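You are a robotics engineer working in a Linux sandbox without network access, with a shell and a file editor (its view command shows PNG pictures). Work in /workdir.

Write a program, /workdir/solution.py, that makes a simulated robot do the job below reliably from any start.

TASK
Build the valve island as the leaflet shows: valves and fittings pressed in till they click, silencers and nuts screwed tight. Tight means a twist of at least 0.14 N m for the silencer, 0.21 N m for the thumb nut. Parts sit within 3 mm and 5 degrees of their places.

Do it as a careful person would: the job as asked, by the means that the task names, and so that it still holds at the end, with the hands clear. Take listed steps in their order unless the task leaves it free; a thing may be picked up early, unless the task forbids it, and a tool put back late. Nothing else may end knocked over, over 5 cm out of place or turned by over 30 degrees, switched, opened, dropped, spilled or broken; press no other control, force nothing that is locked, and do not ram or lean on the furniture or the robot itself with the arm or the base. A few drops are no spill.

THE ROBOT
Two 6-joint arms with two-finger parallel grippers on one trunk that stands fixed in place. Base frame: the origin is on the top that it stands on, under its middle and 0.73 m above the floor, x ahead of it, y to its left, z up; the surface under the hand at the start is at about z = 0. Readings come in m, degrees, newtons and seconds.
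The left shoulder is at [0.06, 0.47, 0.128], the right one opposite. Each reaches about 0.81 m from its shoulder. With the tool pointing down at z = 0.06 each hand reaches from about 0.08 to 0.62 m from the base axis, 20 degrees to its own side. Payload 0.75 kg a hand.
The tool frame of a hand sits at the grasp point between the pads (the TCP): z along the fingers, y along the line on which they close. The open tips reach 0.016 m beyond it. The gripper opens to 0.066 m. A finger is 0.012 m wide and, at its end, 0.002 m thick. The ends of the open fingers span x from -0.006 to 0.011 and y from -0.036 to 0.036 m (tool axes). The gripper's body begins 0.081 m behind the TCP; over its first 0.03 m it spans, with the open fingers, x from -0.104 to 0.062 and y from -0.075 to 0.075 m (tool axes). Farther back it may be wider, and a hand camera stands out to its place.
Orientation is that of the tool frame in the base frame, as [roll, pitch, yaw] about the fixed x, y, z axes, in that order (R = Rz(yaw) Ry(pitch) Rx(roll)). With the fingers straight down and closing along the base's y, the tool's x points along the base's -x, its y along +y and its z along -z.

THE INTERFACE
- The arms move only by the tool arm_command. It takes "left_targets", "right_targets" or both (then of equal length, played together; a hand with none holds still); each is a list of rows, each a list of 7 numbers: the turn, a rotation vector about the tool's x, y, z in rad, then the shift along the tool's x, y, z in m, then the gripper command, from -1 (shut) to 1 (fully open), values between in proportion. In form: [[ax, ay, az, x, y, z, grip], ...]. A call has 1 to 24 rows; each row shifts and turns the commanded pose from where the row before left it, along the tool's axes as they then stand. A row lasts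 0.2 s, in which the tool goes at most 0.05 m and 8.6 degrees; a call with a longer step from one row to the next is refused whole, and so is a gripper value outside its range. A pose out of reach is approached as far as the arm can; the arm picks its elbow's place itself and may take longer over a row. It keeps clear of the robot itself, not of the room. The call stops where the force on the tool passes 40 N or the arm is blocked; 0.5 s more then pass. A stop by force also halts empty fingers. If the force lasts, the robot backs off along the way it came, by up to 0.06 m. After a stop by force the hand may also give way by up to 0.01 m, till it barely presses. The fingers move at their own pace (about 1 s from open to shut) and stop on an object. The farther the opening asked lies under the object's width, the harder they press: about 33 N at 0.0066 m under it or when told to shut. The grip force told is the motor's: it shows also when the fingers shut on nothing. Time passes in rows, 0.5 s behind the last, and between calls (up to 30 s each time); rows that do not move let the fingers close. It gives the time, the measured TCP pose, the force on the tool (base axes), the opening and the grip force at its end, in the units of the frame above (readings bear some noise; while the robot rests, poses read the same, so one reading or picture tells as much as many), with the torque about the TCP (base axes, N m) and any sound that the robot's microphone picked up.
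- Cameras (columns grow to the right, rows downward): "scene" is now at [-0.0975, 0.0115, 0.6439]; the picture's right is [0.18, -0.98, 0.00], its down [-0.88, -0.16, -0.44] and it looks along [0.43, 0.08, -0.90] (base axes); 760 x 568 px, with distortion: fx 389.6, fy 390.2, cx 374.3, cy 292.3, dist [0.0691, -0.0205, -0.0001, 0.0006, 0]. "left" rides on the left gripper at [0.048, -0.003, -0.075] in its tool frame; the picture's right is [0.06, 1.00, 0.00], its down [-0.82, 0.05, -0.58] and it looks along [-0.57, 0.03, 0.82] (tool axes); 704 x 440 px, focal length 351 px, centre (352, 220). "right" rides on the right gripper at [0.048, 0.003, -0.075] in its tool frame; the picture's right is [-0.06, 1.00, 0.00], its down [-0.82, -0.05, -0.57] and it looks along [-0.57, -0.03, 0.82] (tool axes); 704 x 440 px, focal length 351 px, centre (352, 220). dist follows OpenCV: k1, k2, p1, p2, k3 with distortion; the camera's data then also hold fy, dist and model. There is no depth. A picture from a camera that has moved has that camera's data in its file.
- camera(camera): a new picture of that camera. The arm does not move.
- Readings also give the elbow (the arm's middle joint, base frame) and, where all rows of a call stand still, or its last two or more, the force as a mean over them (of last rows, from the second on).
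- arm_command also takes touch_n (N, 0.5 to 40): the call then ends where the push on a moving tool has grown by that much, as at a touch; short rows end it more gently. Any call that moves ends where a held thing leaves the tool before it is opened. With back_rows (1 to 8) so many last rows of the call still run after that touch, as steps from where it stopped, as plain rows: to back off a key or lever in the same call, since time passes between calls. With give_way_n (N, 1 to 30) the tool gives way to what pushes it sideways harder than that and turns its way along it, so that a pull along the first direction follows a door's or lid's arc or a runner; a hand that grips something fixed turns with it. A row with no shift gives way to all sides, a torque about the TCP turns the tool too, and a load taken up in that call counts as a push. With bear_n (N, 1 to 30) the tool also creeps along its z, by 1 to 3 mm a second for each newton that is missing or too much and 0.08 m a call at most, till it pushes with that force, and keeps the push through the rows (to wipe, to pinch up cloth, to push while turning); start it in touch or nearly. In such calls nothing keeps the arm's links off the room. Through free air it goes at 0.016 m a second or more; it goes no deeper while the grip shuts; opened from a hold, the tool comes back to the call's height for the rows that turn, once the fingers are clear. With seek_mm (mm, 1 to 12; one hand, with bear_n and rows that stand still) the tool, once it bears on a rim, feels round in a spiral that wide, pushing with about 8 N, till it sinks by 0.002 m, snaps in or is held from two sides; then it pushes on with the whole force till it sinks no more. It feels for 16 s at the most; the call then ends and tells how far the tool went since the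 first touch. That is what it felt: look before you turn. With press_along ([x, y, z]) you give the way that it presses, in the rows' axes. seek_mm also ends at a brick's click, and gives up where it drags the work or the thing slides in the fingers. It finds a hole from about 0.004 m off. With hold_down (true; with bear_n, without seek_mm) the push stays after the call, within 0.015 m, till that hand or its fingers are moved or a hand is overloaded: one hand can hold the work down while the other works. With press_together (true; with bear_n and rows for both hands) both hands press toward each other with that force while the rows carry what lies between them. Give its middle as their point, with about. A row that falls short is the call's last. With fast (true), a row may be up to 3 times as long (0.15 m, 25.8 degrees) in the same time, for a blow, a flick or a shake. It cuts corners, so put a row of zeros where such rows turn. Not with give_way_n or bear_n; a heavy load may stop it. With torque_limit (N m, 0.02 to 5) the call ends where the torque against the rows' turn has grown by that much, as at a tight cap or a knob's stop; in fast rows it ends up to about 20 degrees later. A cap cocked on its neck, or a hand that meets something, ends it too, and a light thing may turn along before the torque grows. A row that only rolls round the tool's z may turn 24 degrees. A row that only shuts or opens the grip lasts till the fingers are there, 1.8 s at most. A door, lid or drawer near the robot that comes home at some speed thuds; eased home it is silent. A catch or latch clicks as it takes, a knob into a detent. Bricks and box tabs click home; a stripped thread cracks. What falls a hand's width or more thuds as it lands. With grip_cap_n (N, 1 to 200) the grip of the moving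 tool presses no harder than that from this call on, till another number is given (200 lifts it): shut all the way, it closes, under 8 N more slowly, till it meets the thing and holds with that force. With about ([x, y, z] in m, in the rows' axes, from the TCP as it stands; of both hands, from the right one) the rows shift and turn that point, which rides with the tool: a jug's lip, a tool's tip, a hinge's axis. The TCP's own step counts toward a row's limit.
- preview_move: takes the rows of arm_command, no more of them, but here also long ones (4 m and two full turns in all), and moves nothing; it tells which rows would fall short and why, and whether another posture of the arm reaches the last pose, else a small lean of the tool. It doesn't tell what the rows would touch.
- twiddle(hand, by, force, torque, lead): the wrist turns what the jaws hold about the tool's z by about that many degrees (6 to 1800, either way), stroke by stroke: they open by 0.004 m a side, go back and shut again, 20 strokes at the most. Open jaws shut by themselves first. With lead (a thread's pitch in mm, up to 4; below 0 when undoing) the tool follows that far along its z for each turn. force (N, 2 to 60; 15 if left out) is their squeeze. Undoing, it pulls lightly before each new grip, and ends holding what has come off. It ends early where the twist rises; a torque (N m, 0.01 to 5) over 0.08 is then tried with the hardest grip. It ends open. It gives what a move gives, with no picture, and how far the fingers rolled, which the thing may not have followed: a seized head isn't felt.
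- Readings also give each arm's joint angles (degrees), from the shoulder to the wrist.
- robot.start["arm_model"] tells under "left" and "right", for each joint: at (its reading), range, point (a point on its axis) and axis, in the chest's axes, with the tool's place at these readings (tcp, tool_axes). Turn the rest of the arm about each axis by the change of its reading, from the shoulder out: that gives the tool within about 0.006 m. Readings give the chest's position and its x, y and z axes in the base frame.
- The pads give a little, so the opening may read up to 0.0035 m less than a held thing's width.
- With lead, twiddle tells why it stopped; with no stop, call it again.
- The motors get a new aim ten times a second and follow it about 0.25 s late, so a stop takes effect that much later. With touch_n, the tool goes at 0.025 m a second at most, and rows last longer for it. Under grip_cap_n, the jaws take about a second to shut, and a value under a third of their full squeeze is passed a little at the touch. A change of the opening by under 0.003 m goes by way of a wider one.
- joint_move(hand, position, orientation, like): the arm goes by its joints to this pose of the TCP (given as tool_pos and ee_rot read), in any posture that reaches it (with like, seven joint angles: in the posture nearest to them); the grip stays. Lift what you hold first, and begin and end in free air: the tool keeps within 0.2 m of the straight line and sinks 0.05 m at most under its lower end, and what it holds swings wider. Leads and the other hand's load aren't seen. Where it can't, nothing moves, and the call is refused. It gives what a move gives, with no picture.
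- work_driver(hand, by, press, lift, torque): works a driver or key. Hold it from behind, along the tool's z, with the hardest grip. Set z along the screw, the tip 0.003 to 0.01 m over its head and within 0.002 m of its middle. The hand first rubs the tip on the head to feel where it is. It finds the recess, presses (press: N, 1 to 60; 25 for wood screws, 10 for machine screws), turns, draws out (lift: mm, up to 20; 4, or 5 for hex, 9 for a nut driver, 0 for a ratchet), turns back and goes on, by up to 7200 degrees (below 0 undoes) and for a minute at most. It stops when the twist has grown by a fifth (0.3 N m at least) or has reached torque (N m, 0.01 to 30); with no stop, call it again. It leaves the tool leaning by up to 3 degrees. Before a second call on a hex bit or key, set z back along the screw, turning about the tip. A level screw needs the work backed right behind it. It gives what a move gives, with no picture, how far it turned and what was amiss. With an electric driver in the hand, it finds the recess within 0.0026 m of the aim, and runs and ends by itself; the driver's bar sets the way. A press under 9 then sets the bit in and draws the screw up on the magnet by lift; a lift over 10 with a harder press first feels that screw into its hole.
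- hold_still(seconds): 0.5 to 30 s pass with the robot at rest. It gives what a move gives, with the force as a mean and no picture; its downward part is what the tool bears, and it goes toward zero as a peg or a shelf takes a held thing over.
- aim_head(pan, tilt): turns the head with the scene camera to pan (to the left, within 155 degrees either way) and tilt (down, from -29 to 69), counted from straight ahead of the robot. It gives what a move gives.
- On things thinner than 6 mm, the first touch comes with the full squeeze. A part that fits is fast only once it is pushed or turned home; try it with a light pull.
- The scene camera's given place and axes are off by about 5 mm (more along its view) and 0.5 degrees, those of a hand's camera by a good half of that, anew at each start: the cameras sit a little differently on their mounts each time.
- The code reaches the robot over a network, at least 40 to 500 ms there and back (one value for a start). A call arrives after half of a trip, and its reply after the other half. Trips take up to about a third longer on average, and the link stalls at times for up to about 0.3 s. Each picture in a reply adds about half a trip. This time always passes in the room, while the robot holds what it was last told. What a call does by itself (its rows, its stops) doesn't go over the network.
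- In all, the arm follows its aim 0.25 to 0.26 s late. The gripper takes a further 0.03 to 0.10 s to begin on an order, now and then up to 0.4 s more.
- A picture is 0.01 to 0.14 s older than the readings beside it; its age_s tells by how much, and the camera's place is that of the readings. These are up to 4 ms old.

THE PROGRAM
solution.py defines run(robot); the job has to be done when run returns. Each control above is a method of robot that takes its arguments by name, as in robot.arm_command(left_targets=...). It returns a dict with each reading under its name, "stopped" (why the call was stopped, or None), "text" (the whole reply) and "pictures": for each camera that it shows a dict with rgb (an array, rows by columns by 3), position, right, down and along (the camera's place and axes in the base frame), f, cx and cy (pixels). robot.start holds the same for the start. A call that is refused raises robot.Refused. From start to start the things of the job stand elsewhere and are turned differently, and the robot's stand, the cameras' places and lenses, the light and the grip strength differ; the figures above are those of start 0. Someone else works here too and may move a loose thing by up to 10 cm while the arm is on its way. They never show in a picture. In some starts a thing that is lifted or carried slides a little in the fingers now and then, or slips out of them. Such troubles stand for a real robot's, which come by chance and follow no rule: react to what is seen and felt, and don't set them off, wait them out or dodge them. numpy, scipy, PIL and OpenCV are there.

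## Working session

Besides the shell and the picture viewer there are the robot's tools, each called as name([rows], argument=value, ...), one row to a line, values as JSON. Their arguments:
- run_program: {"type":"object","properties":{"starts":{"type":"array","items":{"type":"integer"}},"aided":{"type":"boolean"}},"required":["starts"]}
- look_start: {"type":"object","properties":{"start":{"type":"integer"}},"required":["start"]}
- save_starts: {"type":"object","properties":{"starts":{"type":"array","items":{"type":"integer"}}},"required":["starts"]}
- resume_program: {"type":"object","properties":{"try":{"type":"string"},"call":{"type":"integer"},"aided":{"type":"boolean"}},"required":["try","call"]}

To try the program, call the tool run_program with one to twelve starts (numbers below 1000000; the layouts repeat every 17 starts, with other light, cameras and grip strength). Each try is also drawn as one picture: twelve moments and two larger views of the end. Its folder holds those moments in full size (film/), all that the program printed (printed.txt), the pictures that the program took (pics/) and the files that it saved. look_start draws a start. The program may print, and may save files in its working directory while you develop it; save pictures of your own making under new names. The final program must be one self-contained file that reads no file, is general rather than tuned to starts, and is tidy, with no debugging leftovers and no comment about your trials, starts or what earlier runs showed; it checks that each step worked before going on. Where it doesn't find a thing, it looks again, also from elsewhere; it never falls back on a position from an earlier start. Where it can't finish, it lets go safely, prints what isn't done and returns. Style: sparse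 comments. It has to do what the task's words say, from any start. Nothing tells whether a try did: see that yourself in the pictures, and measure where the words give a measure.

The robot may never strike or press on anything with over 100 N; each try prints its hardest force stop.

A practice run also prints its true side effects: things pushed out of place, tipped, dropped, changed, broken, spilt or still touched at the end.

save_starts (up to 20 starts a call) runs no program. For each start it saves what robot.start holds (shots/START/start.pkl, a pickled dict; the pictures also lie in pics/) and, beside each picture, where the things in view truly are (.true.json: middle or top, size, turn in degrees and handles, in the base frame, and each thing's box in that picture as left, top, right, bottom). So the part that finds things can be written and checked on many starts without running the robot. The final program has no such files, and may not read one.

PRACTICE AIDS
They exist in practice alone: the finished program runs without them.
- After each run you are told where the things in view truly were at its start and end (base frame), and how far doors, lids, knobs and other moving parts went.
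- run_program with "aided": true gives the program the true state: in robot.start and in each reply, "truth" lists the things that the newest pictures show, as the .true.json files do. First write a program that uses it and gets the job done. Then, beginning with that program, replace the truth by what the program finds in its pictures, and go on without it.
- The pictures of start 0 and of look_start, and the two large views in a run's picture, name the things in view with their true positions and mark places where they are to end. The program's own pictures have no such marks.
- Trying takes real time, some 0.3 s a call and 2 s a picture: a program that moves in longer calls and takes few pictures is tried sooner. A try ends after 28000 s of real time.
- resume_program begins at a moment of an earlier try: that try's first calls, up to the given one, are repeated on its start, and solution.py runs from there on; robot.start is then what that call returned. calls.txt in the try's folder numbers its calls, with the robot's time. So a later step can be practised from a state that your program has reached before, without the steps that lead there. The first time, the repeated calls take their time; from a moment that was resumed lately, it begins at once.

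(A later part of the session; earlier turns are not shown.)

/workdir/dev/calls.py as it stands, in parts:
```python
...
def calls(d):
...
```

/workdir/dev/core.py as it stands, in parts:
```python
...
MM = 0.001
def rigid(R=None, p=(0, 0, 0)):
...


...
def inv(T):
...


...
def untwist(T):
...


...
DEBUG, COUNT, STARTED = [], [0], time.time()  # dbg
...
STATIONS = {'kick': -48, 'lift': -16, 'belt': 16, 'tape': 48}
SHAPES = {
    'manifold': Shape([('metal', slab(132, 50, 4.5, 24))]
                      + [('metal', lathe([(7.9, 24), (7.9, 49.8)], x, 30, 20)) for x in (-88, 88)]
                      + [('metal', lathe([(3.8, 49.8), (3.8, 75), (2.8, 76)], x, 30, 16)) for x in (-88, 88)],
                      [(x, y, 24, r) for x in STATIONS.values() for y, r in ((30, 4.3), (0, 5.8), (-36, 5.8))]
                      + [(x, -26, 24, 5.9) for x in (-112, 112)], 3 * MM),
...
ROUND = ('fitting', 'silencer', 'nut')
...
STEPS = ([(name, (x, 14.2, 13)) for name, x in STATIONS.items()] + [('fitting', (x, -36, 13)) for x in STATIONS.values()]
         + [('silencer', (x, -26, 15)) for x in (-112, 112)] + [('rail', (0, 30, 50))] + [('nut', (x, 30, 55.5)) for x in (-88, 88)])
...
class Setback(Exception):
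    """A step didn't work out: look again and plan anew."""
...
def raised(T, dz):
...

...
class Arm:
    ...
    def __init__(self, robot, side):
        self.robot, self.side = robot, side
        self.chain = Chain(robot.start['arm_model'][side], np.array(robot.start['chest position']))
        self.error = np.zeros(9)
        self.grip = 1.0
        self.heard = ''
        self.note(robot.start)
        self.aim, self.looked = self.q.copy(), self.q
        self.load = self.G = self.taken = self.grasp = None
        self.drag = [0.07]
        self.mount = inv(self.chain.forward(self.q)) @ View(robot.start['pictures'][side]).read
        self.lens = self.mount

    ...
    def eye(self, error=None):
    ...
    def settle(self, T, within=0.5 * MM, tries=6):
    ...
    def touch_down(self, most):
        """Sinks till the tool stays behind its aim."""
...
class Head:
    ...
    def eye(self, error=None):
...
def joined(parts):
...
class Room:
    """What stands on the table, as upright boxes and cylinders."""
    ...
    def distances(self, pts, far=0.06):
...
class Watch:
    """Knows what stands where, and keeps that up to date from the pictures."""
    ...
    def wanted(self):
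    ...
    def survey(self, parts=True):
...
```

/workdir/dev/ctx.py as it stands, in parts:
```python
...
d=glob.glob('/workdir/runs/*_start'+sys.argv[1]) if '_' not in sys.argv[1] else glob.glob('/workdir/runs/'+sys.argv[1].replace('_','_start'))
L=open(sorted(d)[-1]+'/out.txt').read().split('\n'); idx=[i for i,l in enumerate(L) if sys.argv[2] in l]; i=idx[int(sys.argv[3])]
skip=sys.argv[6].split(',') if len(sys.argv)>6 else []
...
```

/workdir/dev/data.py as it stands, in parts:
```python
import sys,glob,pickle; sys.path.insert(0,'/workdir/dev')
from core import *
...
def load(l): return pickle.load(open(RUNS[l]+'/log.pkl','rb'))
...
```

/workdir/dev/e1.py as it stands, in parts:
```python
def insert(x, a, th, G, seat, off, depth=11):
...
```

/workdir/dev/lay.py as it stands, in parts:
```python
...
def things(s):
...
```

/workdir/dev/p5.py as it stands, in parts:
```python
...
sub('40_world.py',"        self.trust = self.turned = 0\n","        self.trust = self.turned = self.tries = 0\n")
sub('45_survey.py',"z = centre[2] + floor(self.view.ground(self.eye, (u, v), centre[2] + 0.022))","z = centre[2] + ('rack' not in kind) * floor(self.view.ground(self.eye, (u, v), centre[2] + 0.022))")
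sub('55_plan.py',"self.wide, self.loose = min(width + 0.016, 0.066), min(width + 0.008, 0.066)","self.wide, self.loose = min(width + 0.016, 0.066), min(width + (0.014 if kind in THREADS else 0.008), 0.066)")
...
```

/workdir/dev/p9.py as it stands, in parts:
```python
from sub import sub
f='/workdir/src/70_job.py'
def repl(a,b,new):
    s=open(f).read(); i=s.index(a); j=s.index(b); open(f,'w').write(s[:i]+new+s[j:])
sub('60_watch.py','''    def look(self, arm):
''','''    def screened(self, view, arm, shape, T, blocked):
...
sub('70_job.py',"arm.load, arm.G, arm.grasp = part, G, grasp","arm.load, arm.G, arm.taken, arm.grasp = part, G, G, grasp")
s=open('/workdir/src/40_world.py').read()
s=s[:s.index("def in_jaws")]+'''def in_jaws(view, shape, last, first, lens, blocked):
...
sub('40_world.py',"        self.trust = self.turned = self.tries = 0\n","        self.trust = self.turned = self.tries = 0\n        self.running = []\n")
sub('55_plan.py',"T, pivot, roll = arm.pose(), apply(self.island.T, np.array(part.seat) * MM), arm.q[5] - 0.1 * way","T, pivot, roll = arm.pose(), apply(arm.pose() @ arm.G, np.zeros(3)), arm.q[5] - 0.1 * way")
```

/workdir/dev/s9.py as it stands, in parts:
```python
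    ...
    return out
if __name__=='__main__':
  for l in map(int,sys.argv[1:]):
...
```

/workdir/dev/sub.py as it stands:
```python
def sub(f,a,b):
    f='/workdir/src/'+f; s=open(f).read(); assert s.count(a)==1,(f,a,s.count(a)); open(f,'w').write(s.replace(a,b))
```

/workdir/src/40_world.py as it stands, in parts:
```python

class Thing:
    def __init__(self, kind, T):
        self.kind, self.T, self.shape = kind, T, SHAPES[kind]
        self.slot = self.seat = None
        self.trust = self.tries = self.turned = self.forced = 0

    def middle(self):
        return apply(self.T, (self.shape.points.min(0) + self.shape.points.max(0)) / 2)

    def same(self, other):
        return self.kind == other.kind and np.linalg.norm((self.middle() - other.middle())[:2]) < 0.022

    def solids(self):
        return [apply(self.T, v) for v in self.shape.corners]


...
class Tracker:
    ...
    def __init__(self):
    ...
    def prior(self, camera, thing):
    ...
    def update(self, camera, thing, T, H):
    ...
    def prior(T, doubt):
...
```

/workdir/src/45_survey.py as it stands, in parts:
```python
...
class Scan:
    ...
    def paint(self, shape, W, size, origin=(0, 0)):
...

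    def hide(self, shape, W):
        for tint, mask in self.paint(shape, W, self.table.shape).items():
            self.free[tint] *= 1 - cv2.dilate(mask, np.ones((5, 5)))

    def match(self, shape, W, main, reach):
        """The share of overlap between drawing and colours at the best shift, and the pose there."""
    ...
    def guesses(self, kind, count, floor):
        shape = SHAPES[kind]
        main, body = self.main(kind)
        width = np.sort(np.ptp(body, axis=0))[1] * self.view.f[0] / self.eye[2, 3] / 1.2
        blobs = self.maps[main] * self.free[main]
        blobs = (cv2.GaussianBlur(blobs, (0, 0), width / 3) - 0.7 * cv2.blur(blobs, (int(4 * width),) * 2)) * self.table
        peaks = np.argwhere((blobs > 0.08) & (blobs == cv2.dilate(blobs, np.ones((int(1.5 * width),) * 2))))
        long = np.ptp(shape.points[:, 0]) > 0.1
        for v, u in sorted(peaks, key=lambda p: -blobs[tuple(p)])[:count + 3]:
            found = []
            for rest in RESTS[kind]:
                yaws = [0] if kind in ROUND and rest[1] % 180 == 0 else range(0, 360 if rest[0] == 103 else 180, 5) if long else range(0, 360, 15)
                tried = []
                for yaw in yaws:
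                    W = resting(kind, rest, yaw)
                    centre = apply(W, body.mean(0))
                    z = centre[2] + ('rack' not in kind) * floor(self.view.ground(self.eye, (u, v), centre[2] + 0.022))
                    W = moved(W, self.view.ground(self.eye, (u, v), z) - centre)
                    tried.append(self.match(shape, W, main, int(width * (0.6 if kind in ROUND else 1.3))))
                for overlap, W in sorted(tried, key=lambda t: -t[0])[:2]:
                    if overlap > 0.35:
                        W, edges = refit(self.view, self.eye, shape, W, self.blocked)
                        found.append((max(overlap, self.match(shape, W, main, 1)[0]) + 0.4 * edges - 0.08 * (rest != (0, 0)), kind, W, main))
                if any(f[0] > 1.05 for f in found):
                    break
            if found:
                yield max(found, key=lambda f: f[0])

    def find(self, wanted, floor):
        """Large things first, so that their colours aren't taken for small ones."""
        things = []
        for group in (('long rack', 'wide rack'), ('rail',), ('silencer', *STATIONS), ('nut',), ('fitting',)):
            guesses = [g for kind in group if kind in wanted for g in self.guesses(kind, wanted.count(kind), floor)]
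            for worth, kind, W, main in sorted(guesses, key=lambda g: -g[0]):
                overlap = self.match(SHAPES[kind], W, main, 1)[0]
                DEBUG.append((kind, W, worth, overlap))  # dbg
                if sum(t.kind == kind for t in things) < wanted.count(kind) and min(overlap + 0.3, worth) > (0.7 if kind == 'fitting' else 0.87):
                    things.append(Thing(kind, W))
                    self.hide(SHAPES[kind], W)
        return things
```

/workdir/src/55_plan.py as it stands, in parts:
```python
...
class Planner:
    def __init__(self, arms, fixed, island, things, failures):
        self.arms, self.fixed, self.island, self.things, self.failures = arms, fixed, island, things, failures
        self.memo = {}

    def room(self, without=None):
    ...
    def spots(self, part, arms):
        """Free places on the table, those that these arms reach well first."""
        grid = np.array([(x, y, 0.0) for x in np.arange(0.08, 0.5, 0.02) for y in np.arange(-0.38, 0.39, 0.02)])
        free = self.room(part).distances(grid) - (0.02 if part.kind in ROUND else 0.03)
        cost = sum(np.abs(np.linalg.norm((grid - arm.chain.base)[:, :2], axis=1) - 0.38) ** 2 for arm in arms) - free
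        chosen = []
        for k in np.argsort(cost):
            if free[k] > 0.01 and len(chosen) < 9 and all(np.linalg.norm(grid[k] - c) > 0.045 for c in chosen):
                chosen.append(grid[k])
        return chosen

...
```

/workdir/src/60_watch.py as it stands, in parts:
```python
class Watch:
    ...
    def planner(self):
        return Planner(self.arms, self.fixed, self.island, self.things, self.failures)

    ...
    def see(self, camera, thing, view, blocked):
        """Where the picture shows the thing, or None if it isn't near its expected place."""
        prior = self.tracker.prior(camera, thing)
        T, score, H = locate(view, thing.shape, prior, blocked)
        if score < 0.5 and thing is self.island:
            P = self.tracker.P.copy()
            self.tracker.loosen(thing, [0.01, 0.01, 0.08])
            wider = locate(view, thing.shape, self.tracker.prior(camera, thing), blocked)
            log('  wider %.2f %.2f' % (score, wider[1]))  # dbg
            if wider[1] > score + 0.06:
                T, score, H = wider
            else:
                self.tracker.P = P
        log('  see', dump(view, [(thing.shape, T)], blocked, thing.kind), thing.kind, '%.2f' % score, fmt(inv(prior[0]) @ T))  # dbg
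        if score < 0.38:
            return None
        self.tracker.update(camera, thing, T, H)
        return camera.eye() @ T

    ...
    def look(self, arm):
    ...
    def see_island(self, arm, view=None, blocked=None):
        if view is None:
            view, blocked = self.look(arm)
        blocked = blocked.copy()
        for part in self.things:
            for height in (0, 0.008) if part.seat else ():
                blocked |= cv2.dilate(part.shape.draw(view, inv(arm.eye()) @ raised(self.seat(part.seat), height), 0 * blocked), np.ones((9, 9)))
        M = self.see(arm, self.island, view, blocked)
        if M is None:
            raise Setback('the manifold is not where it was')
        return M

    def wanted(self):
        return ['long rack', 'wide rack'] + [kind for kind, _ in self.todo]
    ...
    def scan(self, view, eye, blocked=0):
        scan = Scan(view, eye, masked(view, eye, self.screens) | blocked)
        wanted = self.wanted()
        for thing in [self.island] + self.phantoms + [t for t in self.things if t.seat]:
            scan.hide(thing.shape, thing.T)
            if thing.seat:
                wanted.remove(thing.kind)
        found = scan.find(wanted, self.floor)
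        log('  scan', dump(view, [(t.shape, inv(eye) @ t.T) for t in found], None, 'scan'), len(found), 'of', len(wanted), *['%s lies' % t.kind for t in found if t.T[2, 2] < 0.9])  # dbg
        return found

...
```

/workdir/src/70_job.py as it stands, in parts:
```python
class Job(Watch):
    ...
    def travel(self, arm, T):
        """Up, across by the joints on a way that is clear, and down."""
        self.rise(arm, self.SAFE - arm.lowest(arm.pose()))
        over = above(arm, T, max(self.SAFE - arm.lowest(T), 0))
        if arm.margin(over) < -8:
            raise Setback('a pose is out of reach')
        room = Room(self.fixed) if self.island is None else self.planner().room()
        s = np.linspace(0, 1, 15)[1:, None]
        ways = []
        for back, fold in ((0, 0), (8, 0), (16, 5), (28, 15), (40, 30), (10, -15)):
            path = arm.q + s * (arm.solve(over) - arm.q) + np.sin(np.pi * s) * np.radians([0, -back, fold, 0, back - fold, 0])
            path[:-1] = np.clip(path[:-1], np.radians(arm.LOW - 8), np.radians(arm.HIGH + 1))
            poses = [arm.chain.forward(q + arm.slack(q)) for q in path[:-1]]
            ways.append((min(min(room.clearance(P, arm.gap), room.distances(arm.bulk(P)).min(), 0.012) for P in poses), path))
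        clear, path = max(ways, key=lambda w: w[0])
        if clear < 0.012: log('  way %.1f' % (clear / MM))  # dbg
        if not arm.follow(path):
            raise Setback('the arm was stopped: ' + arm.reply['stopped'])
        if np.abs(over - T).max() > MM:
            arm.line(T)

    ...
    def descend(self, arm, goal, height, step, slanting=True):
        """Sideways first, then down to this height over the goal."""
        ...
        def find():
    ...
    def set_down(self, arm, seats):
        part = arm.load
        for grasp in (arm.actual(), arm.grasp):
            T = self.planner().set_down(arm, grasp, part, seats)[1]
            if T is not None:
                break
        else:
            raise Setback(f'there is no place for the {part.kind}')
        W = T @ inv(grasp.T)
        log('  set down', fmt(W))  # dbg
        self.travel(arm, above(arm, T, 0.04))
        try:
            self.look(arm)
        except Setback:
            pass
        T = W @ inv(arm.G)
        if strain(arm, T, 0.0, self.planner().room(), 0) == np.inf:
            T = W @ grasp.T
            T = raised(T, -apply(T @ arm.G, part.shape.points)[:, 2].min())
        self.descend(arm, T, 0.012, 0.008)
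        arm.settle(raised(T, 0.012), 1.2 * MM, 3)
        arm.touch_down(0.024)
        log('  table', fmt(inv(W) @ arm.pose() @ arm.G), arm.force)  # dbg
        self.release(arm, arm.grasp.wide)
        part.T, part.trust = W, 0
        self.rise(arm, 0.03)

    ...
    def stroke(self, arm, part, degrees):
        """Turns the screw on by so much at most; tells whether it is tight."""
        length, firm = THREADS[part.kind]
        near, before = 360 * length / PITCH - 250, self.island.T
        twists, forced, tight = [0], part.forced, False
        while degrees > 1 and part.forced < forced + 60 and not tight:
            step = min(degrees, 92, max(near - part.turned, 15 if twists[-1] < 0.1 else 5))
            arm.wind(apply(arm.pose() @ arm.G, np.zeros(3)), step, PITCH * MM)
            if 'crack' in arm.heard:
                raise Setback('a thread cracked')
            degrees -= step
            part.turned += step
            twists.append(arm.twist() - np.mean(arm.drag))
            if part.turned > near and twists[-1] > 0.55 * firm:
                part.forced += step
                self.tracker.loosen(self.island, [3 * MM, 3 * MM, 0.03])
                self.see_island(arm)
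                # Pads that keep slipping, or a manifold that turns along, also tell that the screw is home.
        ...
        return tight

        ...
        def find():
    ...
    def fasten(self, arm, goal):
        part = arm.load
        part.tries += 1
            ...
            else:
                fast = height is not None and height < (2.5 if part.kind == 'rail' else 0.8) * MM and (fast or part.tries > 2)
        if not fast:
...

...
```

View /workdir/v/a.png

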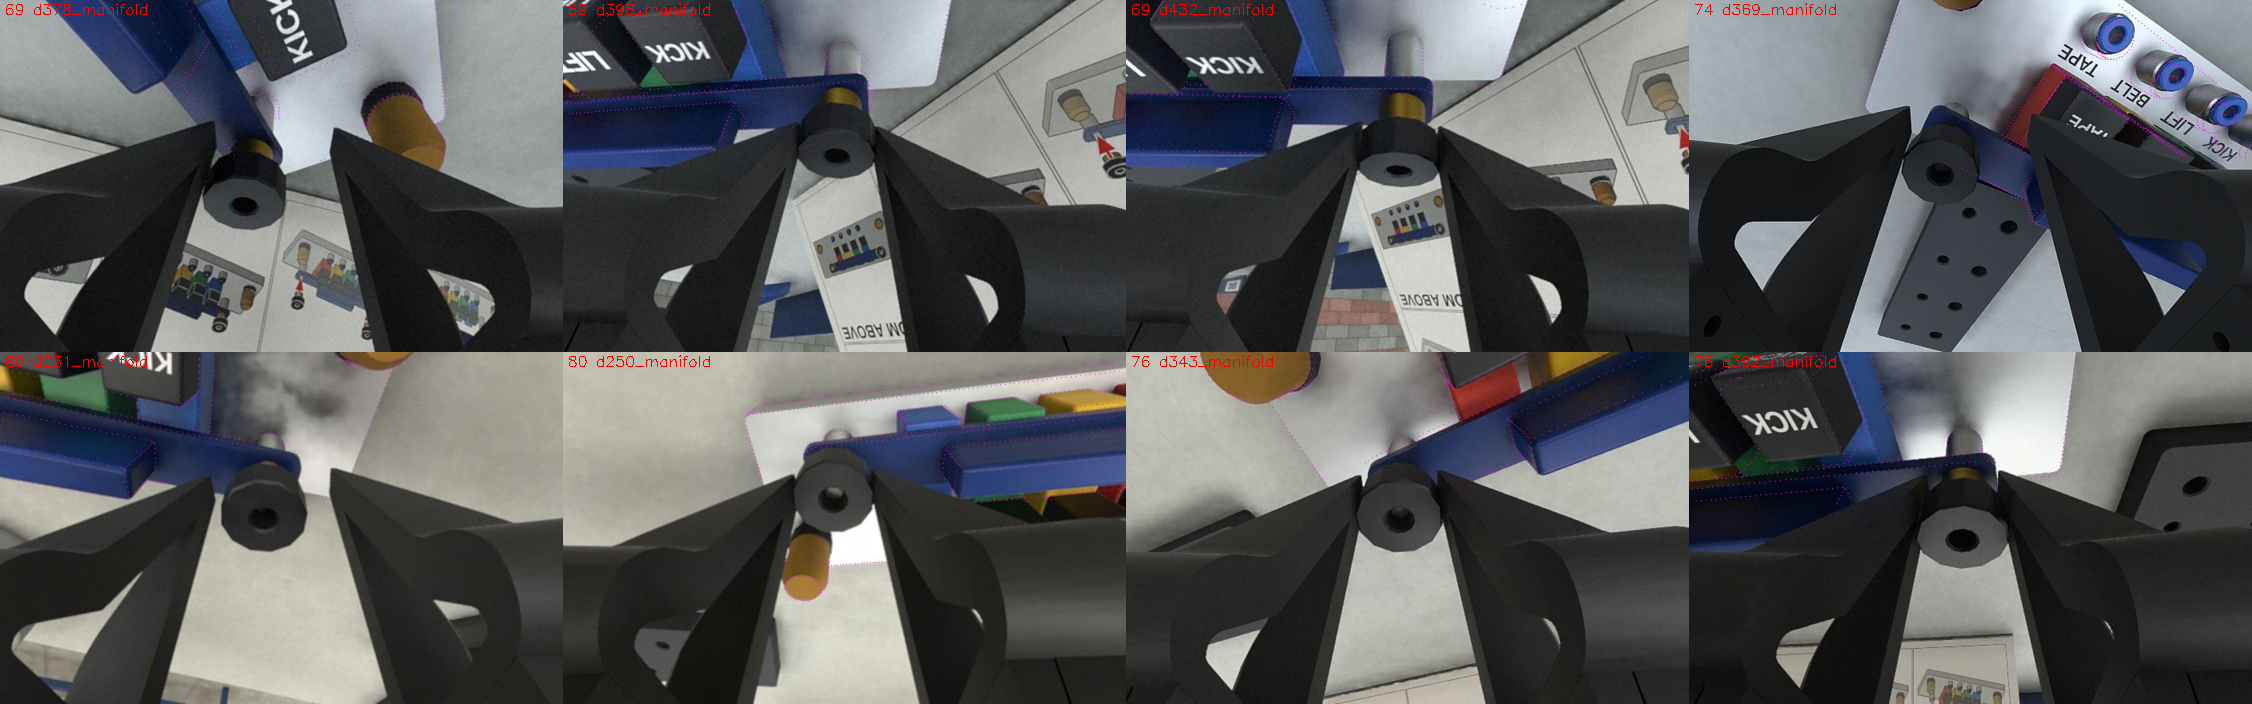

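```bash
cd /workdir/dev && cat ../runs/022_start72/pics/005_scene.json | head -c 600; echo; sed -n 47,76p ../src/10_vision.py; cat > s12.py <<'E'
# replay the surveys of a run: s12.py START [verbose]
import sys,glob,json,pickle,re,time; sys.path.insert(0,'/workdir/dev')
import core; from core import *
core.log=lambda *a:None; core.dump=lambda *a:''
def pic(f):
    p=json.load(open(f[:-4]+'.json')); p['rgb']=cv2.imread(f)[...,::-1].copy(); return p
def replay(s):
    d=sorted(glob.glob('/workdir/runs/*_start%d'%s))[-1]
    times={int(l.split()[0]):float(l.split()[1]) for l in open(d+'/calls.txt') if l[0].isdigit()}
    done=[(m[0],eval(m[1]),float(m[2])) for m in re.findall(r'DONE (\w+) (\(.*\)) real \d+ sim ([\d.]+)',open(d+'/out.txt').read())]
    class R:
        start=pickle.load(open('/workdir/shots/%d/start.pkl'%(s%17),'rb'))
        def aim_head(self,**k): pass
        def camera(self,camera): return {'pictures':{'scene':self.p}}
    r=R(); w=Watch(r); last=-1
    for f in sorted(glob.glob(d+'/pics/*_scene.png'),key=lambda f:int(f.split('/')[-1].split('_')[0]))[1:]:
        n=int(f.split('/')[-1].split('_')[0]); now=[x for x in done if x[2]<=times[n]]
        if len(now)==last and 'all' not in sys.argv: continue
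        last=len(now)
        w.todo=[x for x in STEPS if x not in [y[:2] for y in now]]
        w.built=[(SHAPES['manifold'],np.eye(4))]+[(SHAPES[k],rigid(None,np.array(seat)*MM)) for k,seat,_ in now]
        if w.island: w.island.shape=joined(w.built)
        r.p=pic(f); w.things=[]; DEBUG.clear(); w.survey()
        yield n,w,r
if __name__=='__main__':
  for s in [int(a) for a in sys.argv[1:] if a.isdigit()]:
    print('==',s)
    for n,w,r in replay(s):
        if w.todo and w.todo[0][0] in (*STATIONS,'fitting') and len(w.todo)<12:
            print(n,len(w.things),'/',len(w.wanted()),*['%s(%.2f,%.2f,%.0f)%s %.2f/%.2f'%('*' if any(t.T is W for t in w.things) else '',W[0,3],W[1,3],W[2,3]/MM,'L'*int(W[2,2]<.9),a,b) for k,W,a,b in DEBUG if k=='fitting'],flush=True)
E
(python s12.py 72 73 > /tmp/a & python s12.py 75 70 > /tmp/b; wait; cat /tmp/a /tmp/b) 2>&1 | cut -c1-250
```

```text
{"position": [-0.0939, -0.0001, 0.6462], "right": [-0.0009, -1.0, 0.0], "down": [-0.8827, 0.0008, -0.4699], "along": [0.4699, -0.0004, -0.8827], "f": 311.3, "cx": 374.3, "cy": 292.3, "fy": 311.7, "dist": [0.0691, -0.0205, -0.0001, 0.0006, 0], "model": "radial", "age_s": 0.022}
class View:
    def __init__(self, pic):
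        self.rgb = np.ascontiguousarray(pic['rgb'])
        self.h, self.w = self.rgb.shape[:2]
        self.f = np.array([pic['f'], pic.get('fy', pic['f'])])
        self.c = np.array([pic['cx'], pic['cy']]) - 0.5
        if pic.get('dist') is not None:
            K = np.array([[self.f[0], 0, self.c[0]], [0, self.f[1], self.c[1]], [0, 0, 1]])
            uv = cv2.initUndistortRectifyMap(K, np.array(pic['dist'], float), None, K, (self.w, self.h), cv2.CV_32FC2)[0]
            self.rgb = self.sample(uv, self.rgb)
        axes = np.column_stack([pic['right'], pic['down'], pic['along']])
        self.read = rigid(Rot.from_matrix(axes).as_matrix(), pic['position'])
        self.img = cv2.GaussianBlur(self.rgb.astype(np.float32), (0, 0), 0.7)

    def project(self, pts):
        return pts[..., :2] / np.maximum(pts[..., 2:], 1e-3) * self.f + self.c

    def ray(self, uv):
        xy = (np.asarray(uv, float) - self.c) / self.f
        return np.concatenate([xy, np.ones_like(xy[..., :1])], -1)

    def ground(self, eye, uv, z=0.0):
        ray = self.ray(uv) @ eye[:3, :3].T
        return eye[:3, 3] + ray * (z - eye[2, 3]) / np.minimum(ray[..., 2:], -0.05)

    def sample(self, uv, img=None):
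        uv = uv.astype(np.float32)
        return cv2.remap(self.img if img is None else img, uv[..., 0], uv[..., 1], cv2.INTER_LINEAR, borderMode=cv2.BORDER_REPLICATE)


Traceback (most recent call last):
  File "/workdir/dev/s12.py", line 28, in <module>
    for n,w,r in replay(s):
                 ~~~~~~^^^
  File "/workdir/dev/s12.py", line 17, in replay
    n=int(f.split('/')[-1].split('_')[0]); now=[x for x in done if x[2]<=times[n]]
                                                                         ~~~~~^^^
KeyError: 866
== 72
133 13 / 13 *(0.27,0.02,-0) 0.93/0.65 *(0.53,-0.18,-0) 0.83/0.62 *(0.44,0.02,24) 0.76/0.53 *(0.46,-0.17,-0) 0.73/0.45 (0.53,-0.25,-0) 0.71/0.38 (0.40,0.04,24) 0.70/0.54
232 12 / 12 *(0.27,0.02,-0) 0.94/0.66 *(0.53,-0.18,-0) 0.80/0.59 *(0.44,0.02,24) 0.78/0.51 *(0.40,0.04,24) 0.72/0.56 (0.46,-0.17,-0) 0.72/0.43 (0.53,-0.25,-0) 0.70/0.39
321 11 / 11 *(0.27,0.02,-0) 0.95/0.67 *(0.53,-0.18,-0) 0.78/0.58 *(0.44,0.03,24) 0.77/0.60 *(0.46,-0.17,-0) 0.73/0.45 (0.40,0.04,24) 0.70/0.54 (0.53,-0.25,-0) 0.70/0.39
374 9 / 9 *(0.27,0.02,-0) 0.96/0.68 *(0.53,-0.18,-0) 0.78/0.57 (0.44,0.02,24) 0.77/0.60 (0.53,-0.25,-0) 0.70/0.36 (0.41,0.03,24) 0.69/0.50
468 8 / 8 *(0.43,0.02,24) 0.77/0.61 (0.53,-0.25,-0) 0.70/0.39 (0.41,0.03,24) 0.68/0.58
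== 75
122 13 / 13 *(0.18,-0.42,-0) 0.95/0.69 *(0.39,-0.46,-0) 0.84/0.55 *(0.46,-0.23,-0) 0.81/0.51 *(0.49,-0.35,-0) 0.79/0.50
166 12 / 12 *(0.18,-0.42,-0) 0.97/0.71 *(0.39,-0.46,-0) 0.83/0.53 *(0.46,-0.23,-0) 0.81/0.49 *(0.49,-0.35,-0) 0.78/0.49
255 11 / 11 *(0.18,-0.42,-0) 0.95/0.68 *(0.39,-0.46,-0) 0.84/0.54 *(0.46,-0.23,-0) 0.82/0.50 *(0.49,-0.35,-0) 0.78/0.50
311 9 / 9 *(0.18,-0.42,-0) 0.97/0.70 *(0.25,-0.00,24) 0.86/0.59 (0.46,-0.23,-0) 0.82/0.50 (0.39,-0.46,-0) 0.82/0.53
464 8 / 8 *(0.18,-0.42,-0) 0.96/0.70 (0.39,-0.46,-0) 0.84/0.55
== 70
132 13 / 13 *(0.24,-0.24,-0) 1.05/0.77 *(0.28,0.22,-0) 1.03/0.77 *(0.24,-0.20,-0) 1.02/0.74 *(0.45,-0.18,-0) 0.88/0.62 (0.59,-0.42,-0) 0.63/0.51
179 12 / 12 *(0.28,0.22,-0) 1.05/0.79 *(0.24,-0.24,-0) 1.05/0.78 *(0.24,-0.20,-0) 1.03/0.76 *(0.45,-0.18,-0) 0.87/0.61 (0.59,-0.42,-0) 0.63/0.51
270 11 / 11 *(0.24,-0.20,-0) 1.05/0.77 *(0.28,0.22,-0) 1.05/0.79 *(0.24,-0.24,-0) 1.03/0.76 *(0.45,-0.18,-0) 0.88/0.62 (0.25,-0.11,24) 0.68/0.49 (0.26,-0.09,24) 0.65/0.50 (0.58,-0.41,-0) 0.63/0.50
322 9 / 9 *(0.24,-0.19,-0) 1.06/0.79 *(0.24,-0.24,-0) 1.02/0.76 (0.25,-0.08,24) 0.65/0.51 (0.25,-0.11,24) 0.64/0.50 (0.58,-0.41,-0) 0.64/0.50
370 8 / 8 *(0.24,-0.24,-0) 1.03/0.76 (0.25,-0.08,24) 0.66/0.49 (0.24,-0.11,24) 0.64/0.50 (0.58,-0.41,-0) 0.64/0.49
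```

```bash
cd /workdir && python dev/ctx.py 74 "fitting is not home" 0 12 22 see,held,scan,wider | cut -c1-100; python dev/ctx.py 80 "fitting is not home" 0 11 0 see,held,scan,wider| cut -c1-100;  python dev/ctx.py 69 "STOP" 0 8 3 scan,wider | cut -c1-100; python dev/ctx.py 71 "STOP" 0 8 3 scan,wider | cut -c1-100
```

```text
== 74 182
in 4.6 -5.2 0.2 1.3 1.0 6.5
press 6 -0.4 0.2 0.1 -2.0 -2.4 3.4 [ -5.  -11.5   5.3] False
press 10 -0.7 0.7 0.1 -2.5 -3.1 2.5 [ 1.  -0.4 15. ] False
press 14 -0.7 0.7 0.2 -2.5 -3.1 2.2 [ -5.7 -12.   16.5] False
press 18 -0.6 0.5 0.1 -2.3 -2.9 1.8 [ 1.3  3.3 22.8] False
press 18 -0.9 0.6 0.2 -2.7 -3.5 1.0 [ -6.1 -12.9  19. ] False
press 23 -0.8 0.5 0.1 -2.5 -3.5 0.5 [ -5.1 -12.1  24.9] False
press 28 -0.9 0.6 0.2 -2.7 -3.7 0.2 [ -7.  -18.6  27.7] False
seated #87 0.51 0.3 0.3 0 0.2 -0.2 0.5
SETBACK the fitting is not home
seated #91 0.66 1.2 -0.6 0 -0.1 -0.3 8.6
seated #93 0.64 1.6 -0.6 0 -0.2 -0.5 7.0
miss 0.1 -0.2 -0.2 0.2 -1.1 2.1
seated #95 0.47 1.7 -0.7 0 -0.1 -0.7 5.8
miss 0.3 0 0 0.7 -1.2 0.6
press 6 0 -0.1 0.1 0.7 -0.7 5.6 [-1.   1.5  8.6] False
press 10 -0.1 0.1 -0.2 0.1 -0.5 0.9 [ 0.7 -1.2  9.6] True
DONE fitting (-48, -36, 13) real 470 sim 516.1
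plan 3.1 fitting right (15, 10, 0) (-16, -36, 13)
overlap 0.94
miss -0.6 0.4 -0.2 1.7 2.2 1.9
miss 0.1 0 0.2 -0.6 -0.6 -0.8
== 80 204
in -0.1 -0.1 -0.1 0.5 -1.1 7.6
press 6 0 -0.1 -0.1 0.9 -0.5 7.2 [ 1.6  2.3 10.6] False
press 10 -0.2 -0.1 -0.4 0.4 -0.6 2.3 [4.2 6.7 8.1] False
press 14 -0.2 -0.2 -0.4 0.5 -0.6 0.6 [ 4.3  6.5 16. ] False
press 18 -0.1 -0.1 -0.4 0.7 -0.6 -1.2 [ 3.1  5.5 20.3] False
press 18 -0.1 0 -0.4 0.6 -0.6 -1.2 [ 4.   5.8 24.3] False
press 23 0.1 0 -0.4 0.6 -0.5 -1.3 [ 2.3  6.3 28.5] False
press 28 0.1 -0.1 -0.4 0.5 -0.5 -1.3 [ 3.9  7.4 32.1] False
seated #97 0.61 0.3 -0.2 0 -0.2 -0.1 -2.4
SETBACK the fitting is not home
== 69 174
give 1.3 (16, 14.2, 13) slant 1
held #77 0.76 0 -0.2 0 0.1 0 -0.1 gap 59.2
see #78 M 0.67 -0.3 0.3 -0.1 -1.9 -2.9 1.2
rel 0.1 -1.2 -0.3 3.0 3.4 48.4
INJECT belt [ 0.38 03  05]
SETBACK injected drop
set down 0 0 -120.0 140.0 -100.0 0
held #79 0.34 1.0 -16.8 0.3 9.4 2.1 10.1 gap 21.0
STOP stopped in row 5 (right hand): the force on the tool passed its limit at 40 N (the readings are
sink 2.0 2.0 [-1.2 -2.5 15.9]
table -0.8 3.2 0.2 -11.7 -0.8 24.0 [-1.  -3.1 16.6]
TRUTH kick valve [0.1  0.27 01] t90 y9
== 71 157
see #74 tape 0.66 -0.1 -0.1 0 -0.1 -0.4 0.2
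miss 0.2 -0.2 -0.1 0.4 -1.1 0.4
see #75 tape 0.67 -0.1 0.5 -0.1 -0.1 -0.4 -0.6
miss 0 0.3 -0.2 -1.2 -0.2 0.4
INJECT tape [0.16 0.31 02]
SETBACK injected drop
set down 0 0 -90.0 140.0 100.0 0
held #76 0.26 0 -3.0 -0.1 -0.5 0.1 3.1 gap 21.1
STOP stopped in row 5 (left hand): the force on the tool passed its limit at 40 N (the readings are 
sink 2.0 1.8 [ 0.   0.6 18.1]
table 0.6 -3.6 0 12.5 1.1 24.2 [ 1.5  0.3 20.6]
TRUTH tape valve [0.17 07 01] t90 y-124
```

```bash
cd /workdir && python dev/ctx.py 80 "fitting is not home" 0 0 24 see,held,scan,wider| cut -c1-100 | head -14; python dev/ctx.py 69 "fitting is not home" 0 12 20 see,held,scan,wider | cut -c1-100 | head -20; python dev/sheet.py 0.45 4 80/95 96 97 101 74/86 87 91 95
```

```text
== 80 204
SETBACK the fitting is not home
seated #101 0.63 0.4 -0.3 0 -0.2 -0.1 -4.1
seated #103 0.51 0.4 -0.5 0 -0.2 -0.1 -2.6
miss 0 -0.1 -0.1 -0.5 0.6 -4.2
seated #105 0.51 -0.6 -0.3 0 -0.1 0.1 -1.6
miss 0 0.2 0.1 0.7 0.1 -0.9
seated #107 0.65 -1.0 -0.4 0 -0.1 0.2 -0.5
miss 0.4 0 -0.3 -0.6 -0.4 -0.5
press 6 0.1 0.1 0 -1.2 0.1 -1.9 [-0.9 -0.2  9. ] False
press 10 0 0.1 0.1 -1.2 -0.2 -3.4 [ 1.7  2.7 14.4] True
DONE fitting (-48, -36, 13) real 523 sim 588.4
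plan 1.9 fitting right (15, 0, 0) (48, -36, 13)
overlap 0.94
== 69 390
in -0.4 -0.1 -0.2 0.7 -1.5 7.0
press 6 -0.3 -0.2 -0.1 0.9 -0.9 5.2 [ 3.1 -4.2  4.1] False
press 10 0.1 0 0 0.4 0.7 2.4 [ 1.4 -1.9  9.4] False
press 14 0 0 0 0.4 0.8 1.5 [ 3.2 -4.1 15.7] False
press 18 0.4 -0.1 -0.1 0 1.8 -2.4 [ 2.6 -3.8 16.8] False
press 18 0 -0.1 0 0 1.6 -2.7 [ 4.4 -5.7 21.8] False
press 23 0.2 0 0 0 1.6 -2.8 [-0.2  0.3 23. ] False
press 28 0.2 0 0 -0.1 1.5 -2.9 [ 7.1 -7.6 31. ] False
seated #177 0.61 0.6 0.1 0 0 -0.2 0.3
SETBACK the fitting is not home
seated #181 0.57 0.3 0.1 0 0 -0.1 -0.6
seated #183 0.63 1.2 0.2 0 0 -0.3 1.5
miss -0.4 -0.1 -0.1 -1.1 1.2 -3.3
seated #185 0.61 1.4 0.2 0 0 -0.4 1.6
miss 0.1 -0.2 -0.3 -0.8 -0.5 -2.5
seated #187 0.60 1.6 0.1 0 -0.2 -0.3 2.1
miss 0.4 -0.2 0 -0.5 -1.1 -2.3
seated #189 0.56 1.4 0.3 0 -0.2 -0.2 1.8
miss -0.1 -0.2 -0.1 -0.1 0.7 0.1
```

View /workdir/v/a.png

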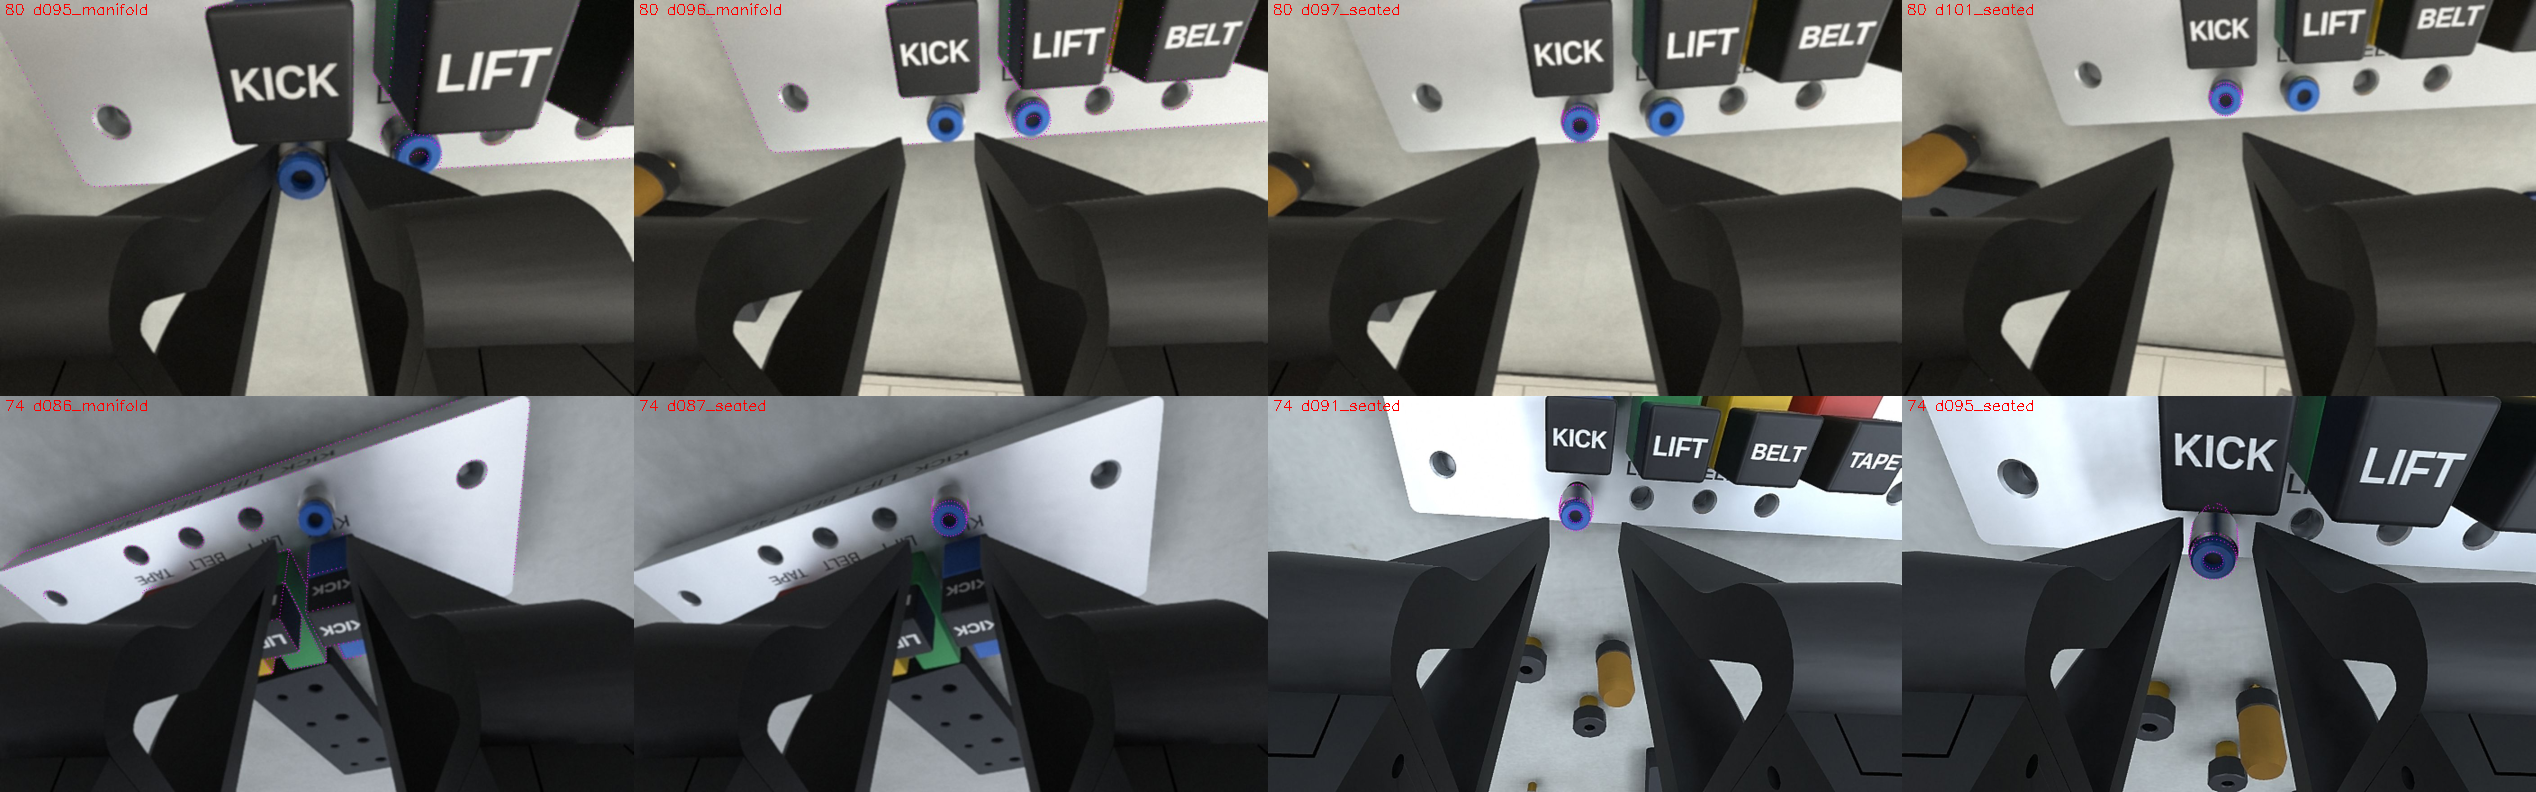

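```bash
cd /workdir/dev && cat > /tmp/e.py <<'E'
import sys; sys.path.insert(0,'/workdir/dev')
from sub import sub
# scan
sub('45_survey.py', """    def hide(self, shape, W):
        for tint, mask in self.paint(shape, W, self.table.shape).items():
            self.free[tint] *= 1 - cv2.dilate(mask, np.ones((5, 5)))
""", """    def hide(self, shape, W):
        margin = int(np.clip(4 * MM * self.view.f[0] / np.linalg.norm((W - self.eye)[:3, 3]), 2, 10))
        for tint, mask in self.paint(shape, W, self.table.shape).items():
            self.free[tint] *= 1 - cv2.dilate(mask, np.ones((2 * margin + 1,) * 2))
""")
sub('45_survey.py', """[:count + 3]:""", """[:count + 4]:""")
sub('45_survey.py', """    def find(self, wanted, floor):
        \"\"\"Large things first, so that their colours aren't taken for small ones.\"\"\"""", """    def find(self, wanted, floor, taken):
        \"\"\"Large things first, so that their colours aren't taken for small ones; none lies where room is taken.\"\"\"""")
sub('45_survey.py', """                if sum(t.kind == kind for t in things) < wanted.count(kind) and min(overlap + 0.3, worth) > (0.7 if kind == 'fitting' else 0.87):
                    things.append(Thing(kind, W))
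                    self.hide(SHAPES[kind], W)
""", """                thing = Thing(kind, W)
                likely = min(overlap + 0.3, worth) > (0.65 if kind == 'fitting' else 0.87) and taken.distances(thing.middle()[None])[0] > 2 * MM
                if likely and sum(t.kind == kind for t in things) < wanted.count(kind):
                    things.append(thing)
                    self.hide(thing.shape, W)
""")
sub('60_watch.py', """        for thing in [self.island] + self.phantoms + [t for t in self.things if t.seat]:
            scan.hide(thing.shape, thing.T)
            if thing.seat:
                wanted.remove(thing.kind)
        found = scan.find(wanted, self.floor)
""", """        for shape, S in self.built:
            scan.hide(shape, self.island.T @ S)
        for thing in self.phantoms + [t for t in self.things if t.seat]:
            scan.hide(thing.shape, thing.T)
            if thing.seat:
                wanted.remove(thing.kind)
        found = scan.find(wanted, self.floor, Room(self.island.solids()))
""")
# thresholds
sub('60_watch.py', """        if score < 0.38:
            return None
        self.tracker.update(camera, thing, T, H)
""", """        miss = untwist(inv(prior[0]) @ T)
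        if score < (0.27 if thing.trust == 2 and miss @ prior[1] @ miss < 16 else 0.38):
            return None
        self.tracker.update(camera, thing, T, H)
""")
sub('60_watch.py', """            raise Setback('the manifold is not where it was')
        return M
""", """            raise Setback('the manifold is not where it was')
        self.island.trust = 2
        return M
""")
sub('70_job.py', """        room = Room(self.fixed) if self.island is None else self.planner().room()
""", """        room = Room(self.fixed) if self.island is None else self.planner().room()
        for thing in self.things + [self.island] * bool(self.island):
            thing.trust = min(thing.trust, 1)
""")
sub('40_world.py', """class Thing:
""", """class Thing:
    \"\"\"Its trust is 0 if it was seen from the head, 1 if from a hand, and 2 while that hand has stayed by it.\"\"\"

""")
# phantoms keep set-downs away
sub('55_plan.py', """    def __init__(self, arms, fixed, island, things, failures):
        self.arms, self.fixed, self.island, self.things, self.failures = arms, fixed, island, things, failures
""", """    def __init__(self, arms, fixed, island, things, failures, phantoms=()):
        self.arms, self.fixed, self.island, self.things, self.failures, self.phantoms = arms, fixed, island, things, failures, phantoms
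""")
sub('55_plan.py', """        free = self.room(part).distances(grid) - (0.02 if part.kind in ROUND else 0.03)
""", """        free = self.room(part).distances(grid) - (0.02 if part.kind in ROUND else 0.03)
        for phantom in self.phantoms:
            free = np.minimum(free, np.linalg.norm(grid - phantom.middle(), axis=1) - 0.08)
""")
sub('60_watch.py', "self.things, self.failures)", "self.things, self.failures, self.phantoms)")
# careful set-down
sub('70_job.py', """        try:
            self.look(arm)
        except Setback:
            pass
""", """        try:
            self.look(arm)
            height = 0.012
        except Setback:
            height = 0.038
""")
sub('70_job.py', """        self.descend(arm, T, 0.012, 0.008)
        arm.settle(raised(T, 0.012), 1.2 * MM, 3)
        arm.touch_down(0.024)
""", """        self.descend(arm, T, height, 0.008)
        arm.settle(raised(T, height), 1.2 * MM, 3)
        arm.touch_down(height + 0.012)
""")
sub('70_job.py', "part.tries > 2)", "part.tries > 3)")
sub('70_job.py', "part.forced < forced + 60", "part.forced < forced + 45")
E
python /tmp/e.py && cd .. && ./build.sh && cd dev && sed -i 's/times\[n\]/times.get(n,1e9)/' s12.py && (python s12.py 72 73 > /tmp/a & python s12.py 75 70 > /tmp/b; wait; cat /tmp/a /tmp/b) 2>&1 | cut -c1-200
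```

```text
1777 solution.py
== 72
133 13 / 13 *(0.27,0.02,-0) 0.93/0.65 *(0.53,-0.18,-0) 0.83/0.62 *(0.46,-0.17,-0) 0.73/0.45 *(0.53,-0.25,-0) 0.71/0.38
232 12 / 12 *(0.27,0.02,-0) 0.94/0.66 *(0.53,-0.18,-0) 0.80/0.59 *(0.46,-0.17,-0) 0.72/0.43 *(0.53,-0.25,-0) 0.70/0.39
321 11 / 11 *(0.27,0.02,-0) 0.95/0.67 *(0.53,-0.18,-0) 0.78/0.58 *(0.46,-0.17,-0) 0.73/0.45 *(0.53,-0.25,-0) 0.70/0.39
374 9 / 9 *(0.27,0.02,-0) 0.96/0.68 *(0.53,-0.18,-0) 0.78/0.57 (0.53,-0.25,-0) 0.70/0.36
468 8 / 8 *(0.53,-0.25,-0) 0.70/0.39
== 73
127 13 / 13 *(0.16,-0.25,-0) 1.09/0.78 *(0.27,-0.18,-0) 1.03/0.73 *(0.55,-0.35,-0) 0.90/0.60 *(0.43,-0.17,-0) 0.90/0.60
183 12 / 12 *(0.16,-0.25,-0) 1.09/0.79 *(0.27,-0.18,-0) 1.02/0.72 *(0.44,-0.17,-0) 0.92/0.62 *(0.55,-0.35,-0) 0.90/0.59
240 11 / 11 *(0.16,-0.26,-0) 1.08/0.79 *(0.27,-0.18,-0) 1.03/0.73 *(0.44,-0.17,-0) 0.91/0.62 *(0.55,-0.35,-0) 0.90/0.57
354 9 / 10 *(0.12,-0.02,-0) 1.10/0.81 *(0.31,0.02,7)L 0.95/0.75 (0.40,-0.04,8)L 0.84/0.63
432 8 / 9 *(0.26,0.10,-0) 1.00/0.71 (0.40,-0.04,8)L 0.84/0.66
557 8 / 8 *(0.26,0.10,-0) 1.01/0.72 (0.40,-0.05,32)L 0.82/0.58
== 75
122 13 / 13 *(0.18,-0.42,-0) 0.95/0.69 *(0.39,-0.46,-0) 0.84/0.55 *(0.46,-0.23,-0) 0.81/0.51 *(0.49,-0.35,-0) 0.79/0.50
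166 12 / 12 *(0.18,-0.42,-0) 0.97/0.71 *(0.39,-0.46,-0) 0.83/0.53 *(0.46,-0.23,-0) 0.81/0.49 *(0.49,-0.35,-0) 0.78/0.49
255 11 / 11 *(0.18,-0.42,-0) 0.95/0.68 *(0.39,-0.46,-0) 0.84/0.54 *(0.46,-0.23,-0) 0.82/0.50 *(0.49,-0.35,-0) 0.78/0.50
311 9 / 9 *(0.18,-0.42,-0) 0.97/0.70 *(0.46,-0.23,-0) 0.82/0.50 (0.39,-0.46,-0) 0.82/0.53
464 8 / 8 *(0.18,-0.42,-0) 0.96/0.70 (0.39,-0.46,-0) 0.84/0.55
== 70
132 13 / 13 *(0.24,-0.24,-0) 1.05/0.77 *(0.28,0.22,-0) 1.03/0.77 *(0.24,-0.20,-0) 1.02/0.74 *(0.45,-0.18,-0) 0.88/0.62 (0.59,-0.42,-0) 0.63/0.51
179 12 / 12 *(0.28,0.22,-0) 1.05/0.79 *(0.24,-0.24,-0) 1.05/0.78 *(0.24,-0.20,-0) 1.03/0.76 *(0.45,-0.18,-0) 0.87/0.61 (0.59,-0.42,-0) 0.63/0.51
270 11 / 11 *(0.24,-0.20,-0) 1.05/0.77 *(0.28,0.22,-0) 1.05/0.79 *(0.24,-0.24,-0) 1.03/0.76 *(0.45,-0.18,-0) 0.88/0.62 (0.58,-0.41,-0) 0.63/0.50
322 9 / 9 *(0.24,-0.19,-0) 1.06/0.79 *(0.28,0.22,-0) 1.05/0.79 (0.24,-0.24,-0) 1.02/0.76 (0.58,-0.41,-0) 0.64/0.50
370 8 / 8 *(0.28,0.22,-0) 1.04/0.78 (0.24,-0.24,-0) 1.03/0.76 (0.58,-0.41,-0) 0.64/0.49
```

```bash
cd /workdir/dev && cat > s13.py <<'E'
import sys,glob,pickle,numpy as np
for s in sys.argv[1:]:
    d=sorted(glob.glob('/workdir/runs/*_start'+s))[-1]; f=open(d+'/plans.pkl','rb'); P=[]
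    try:
        while 1: P.append(pickle.load(f))
    except EOFError: pass
    print(s,*['%s:%.0f,%.0f'%(p[5][0][0][:3],*((p[2]-P[0][2])[:2,3]*1e3)) for p in P if p[5][0][0] in('silencer','rail','nut')])
E
python s13.py 74 80 73 69 78 82; grep -E "  off |DONE|SETB" ../runs/022_start74/out.txt | tail -42 | sed 's/^ *//' | cut -c1-50 | paste - - | column -t -s$'\t'
```

```text
74 sil:-11,-5 sil:-11,-4 rai:-10,-0 nut:-10,-0 nut:-20,8
80 sil:-7,4 sil:-10,2 rai:-21,-1 nut:-21,-1 nut:-31,-7
73 sil:-6,-3 sil:-14,-6 sil:-14,-6 sil:-14,-6 sil:-14,-6 rai:-14,-6 nut:-15,-6 nut:-23,-10 nut:-24,-10
69 sil:3,12 sil:2,10 sil:2,10 rai:-2,14 rai:-2,14 nut:-2,14 nut:-7,9
78 sil:-1,-3 sil:-5,-5 rai:-5,-6 nut:-4,-6 nut:-6,-4
82 sil:-2,5 sil:-4,3 sil:-4,3 sil:-4,3 sil:-4,3 rai:-4,1 nut:-3,1 nut:-6,-6bash: column: command not found
```

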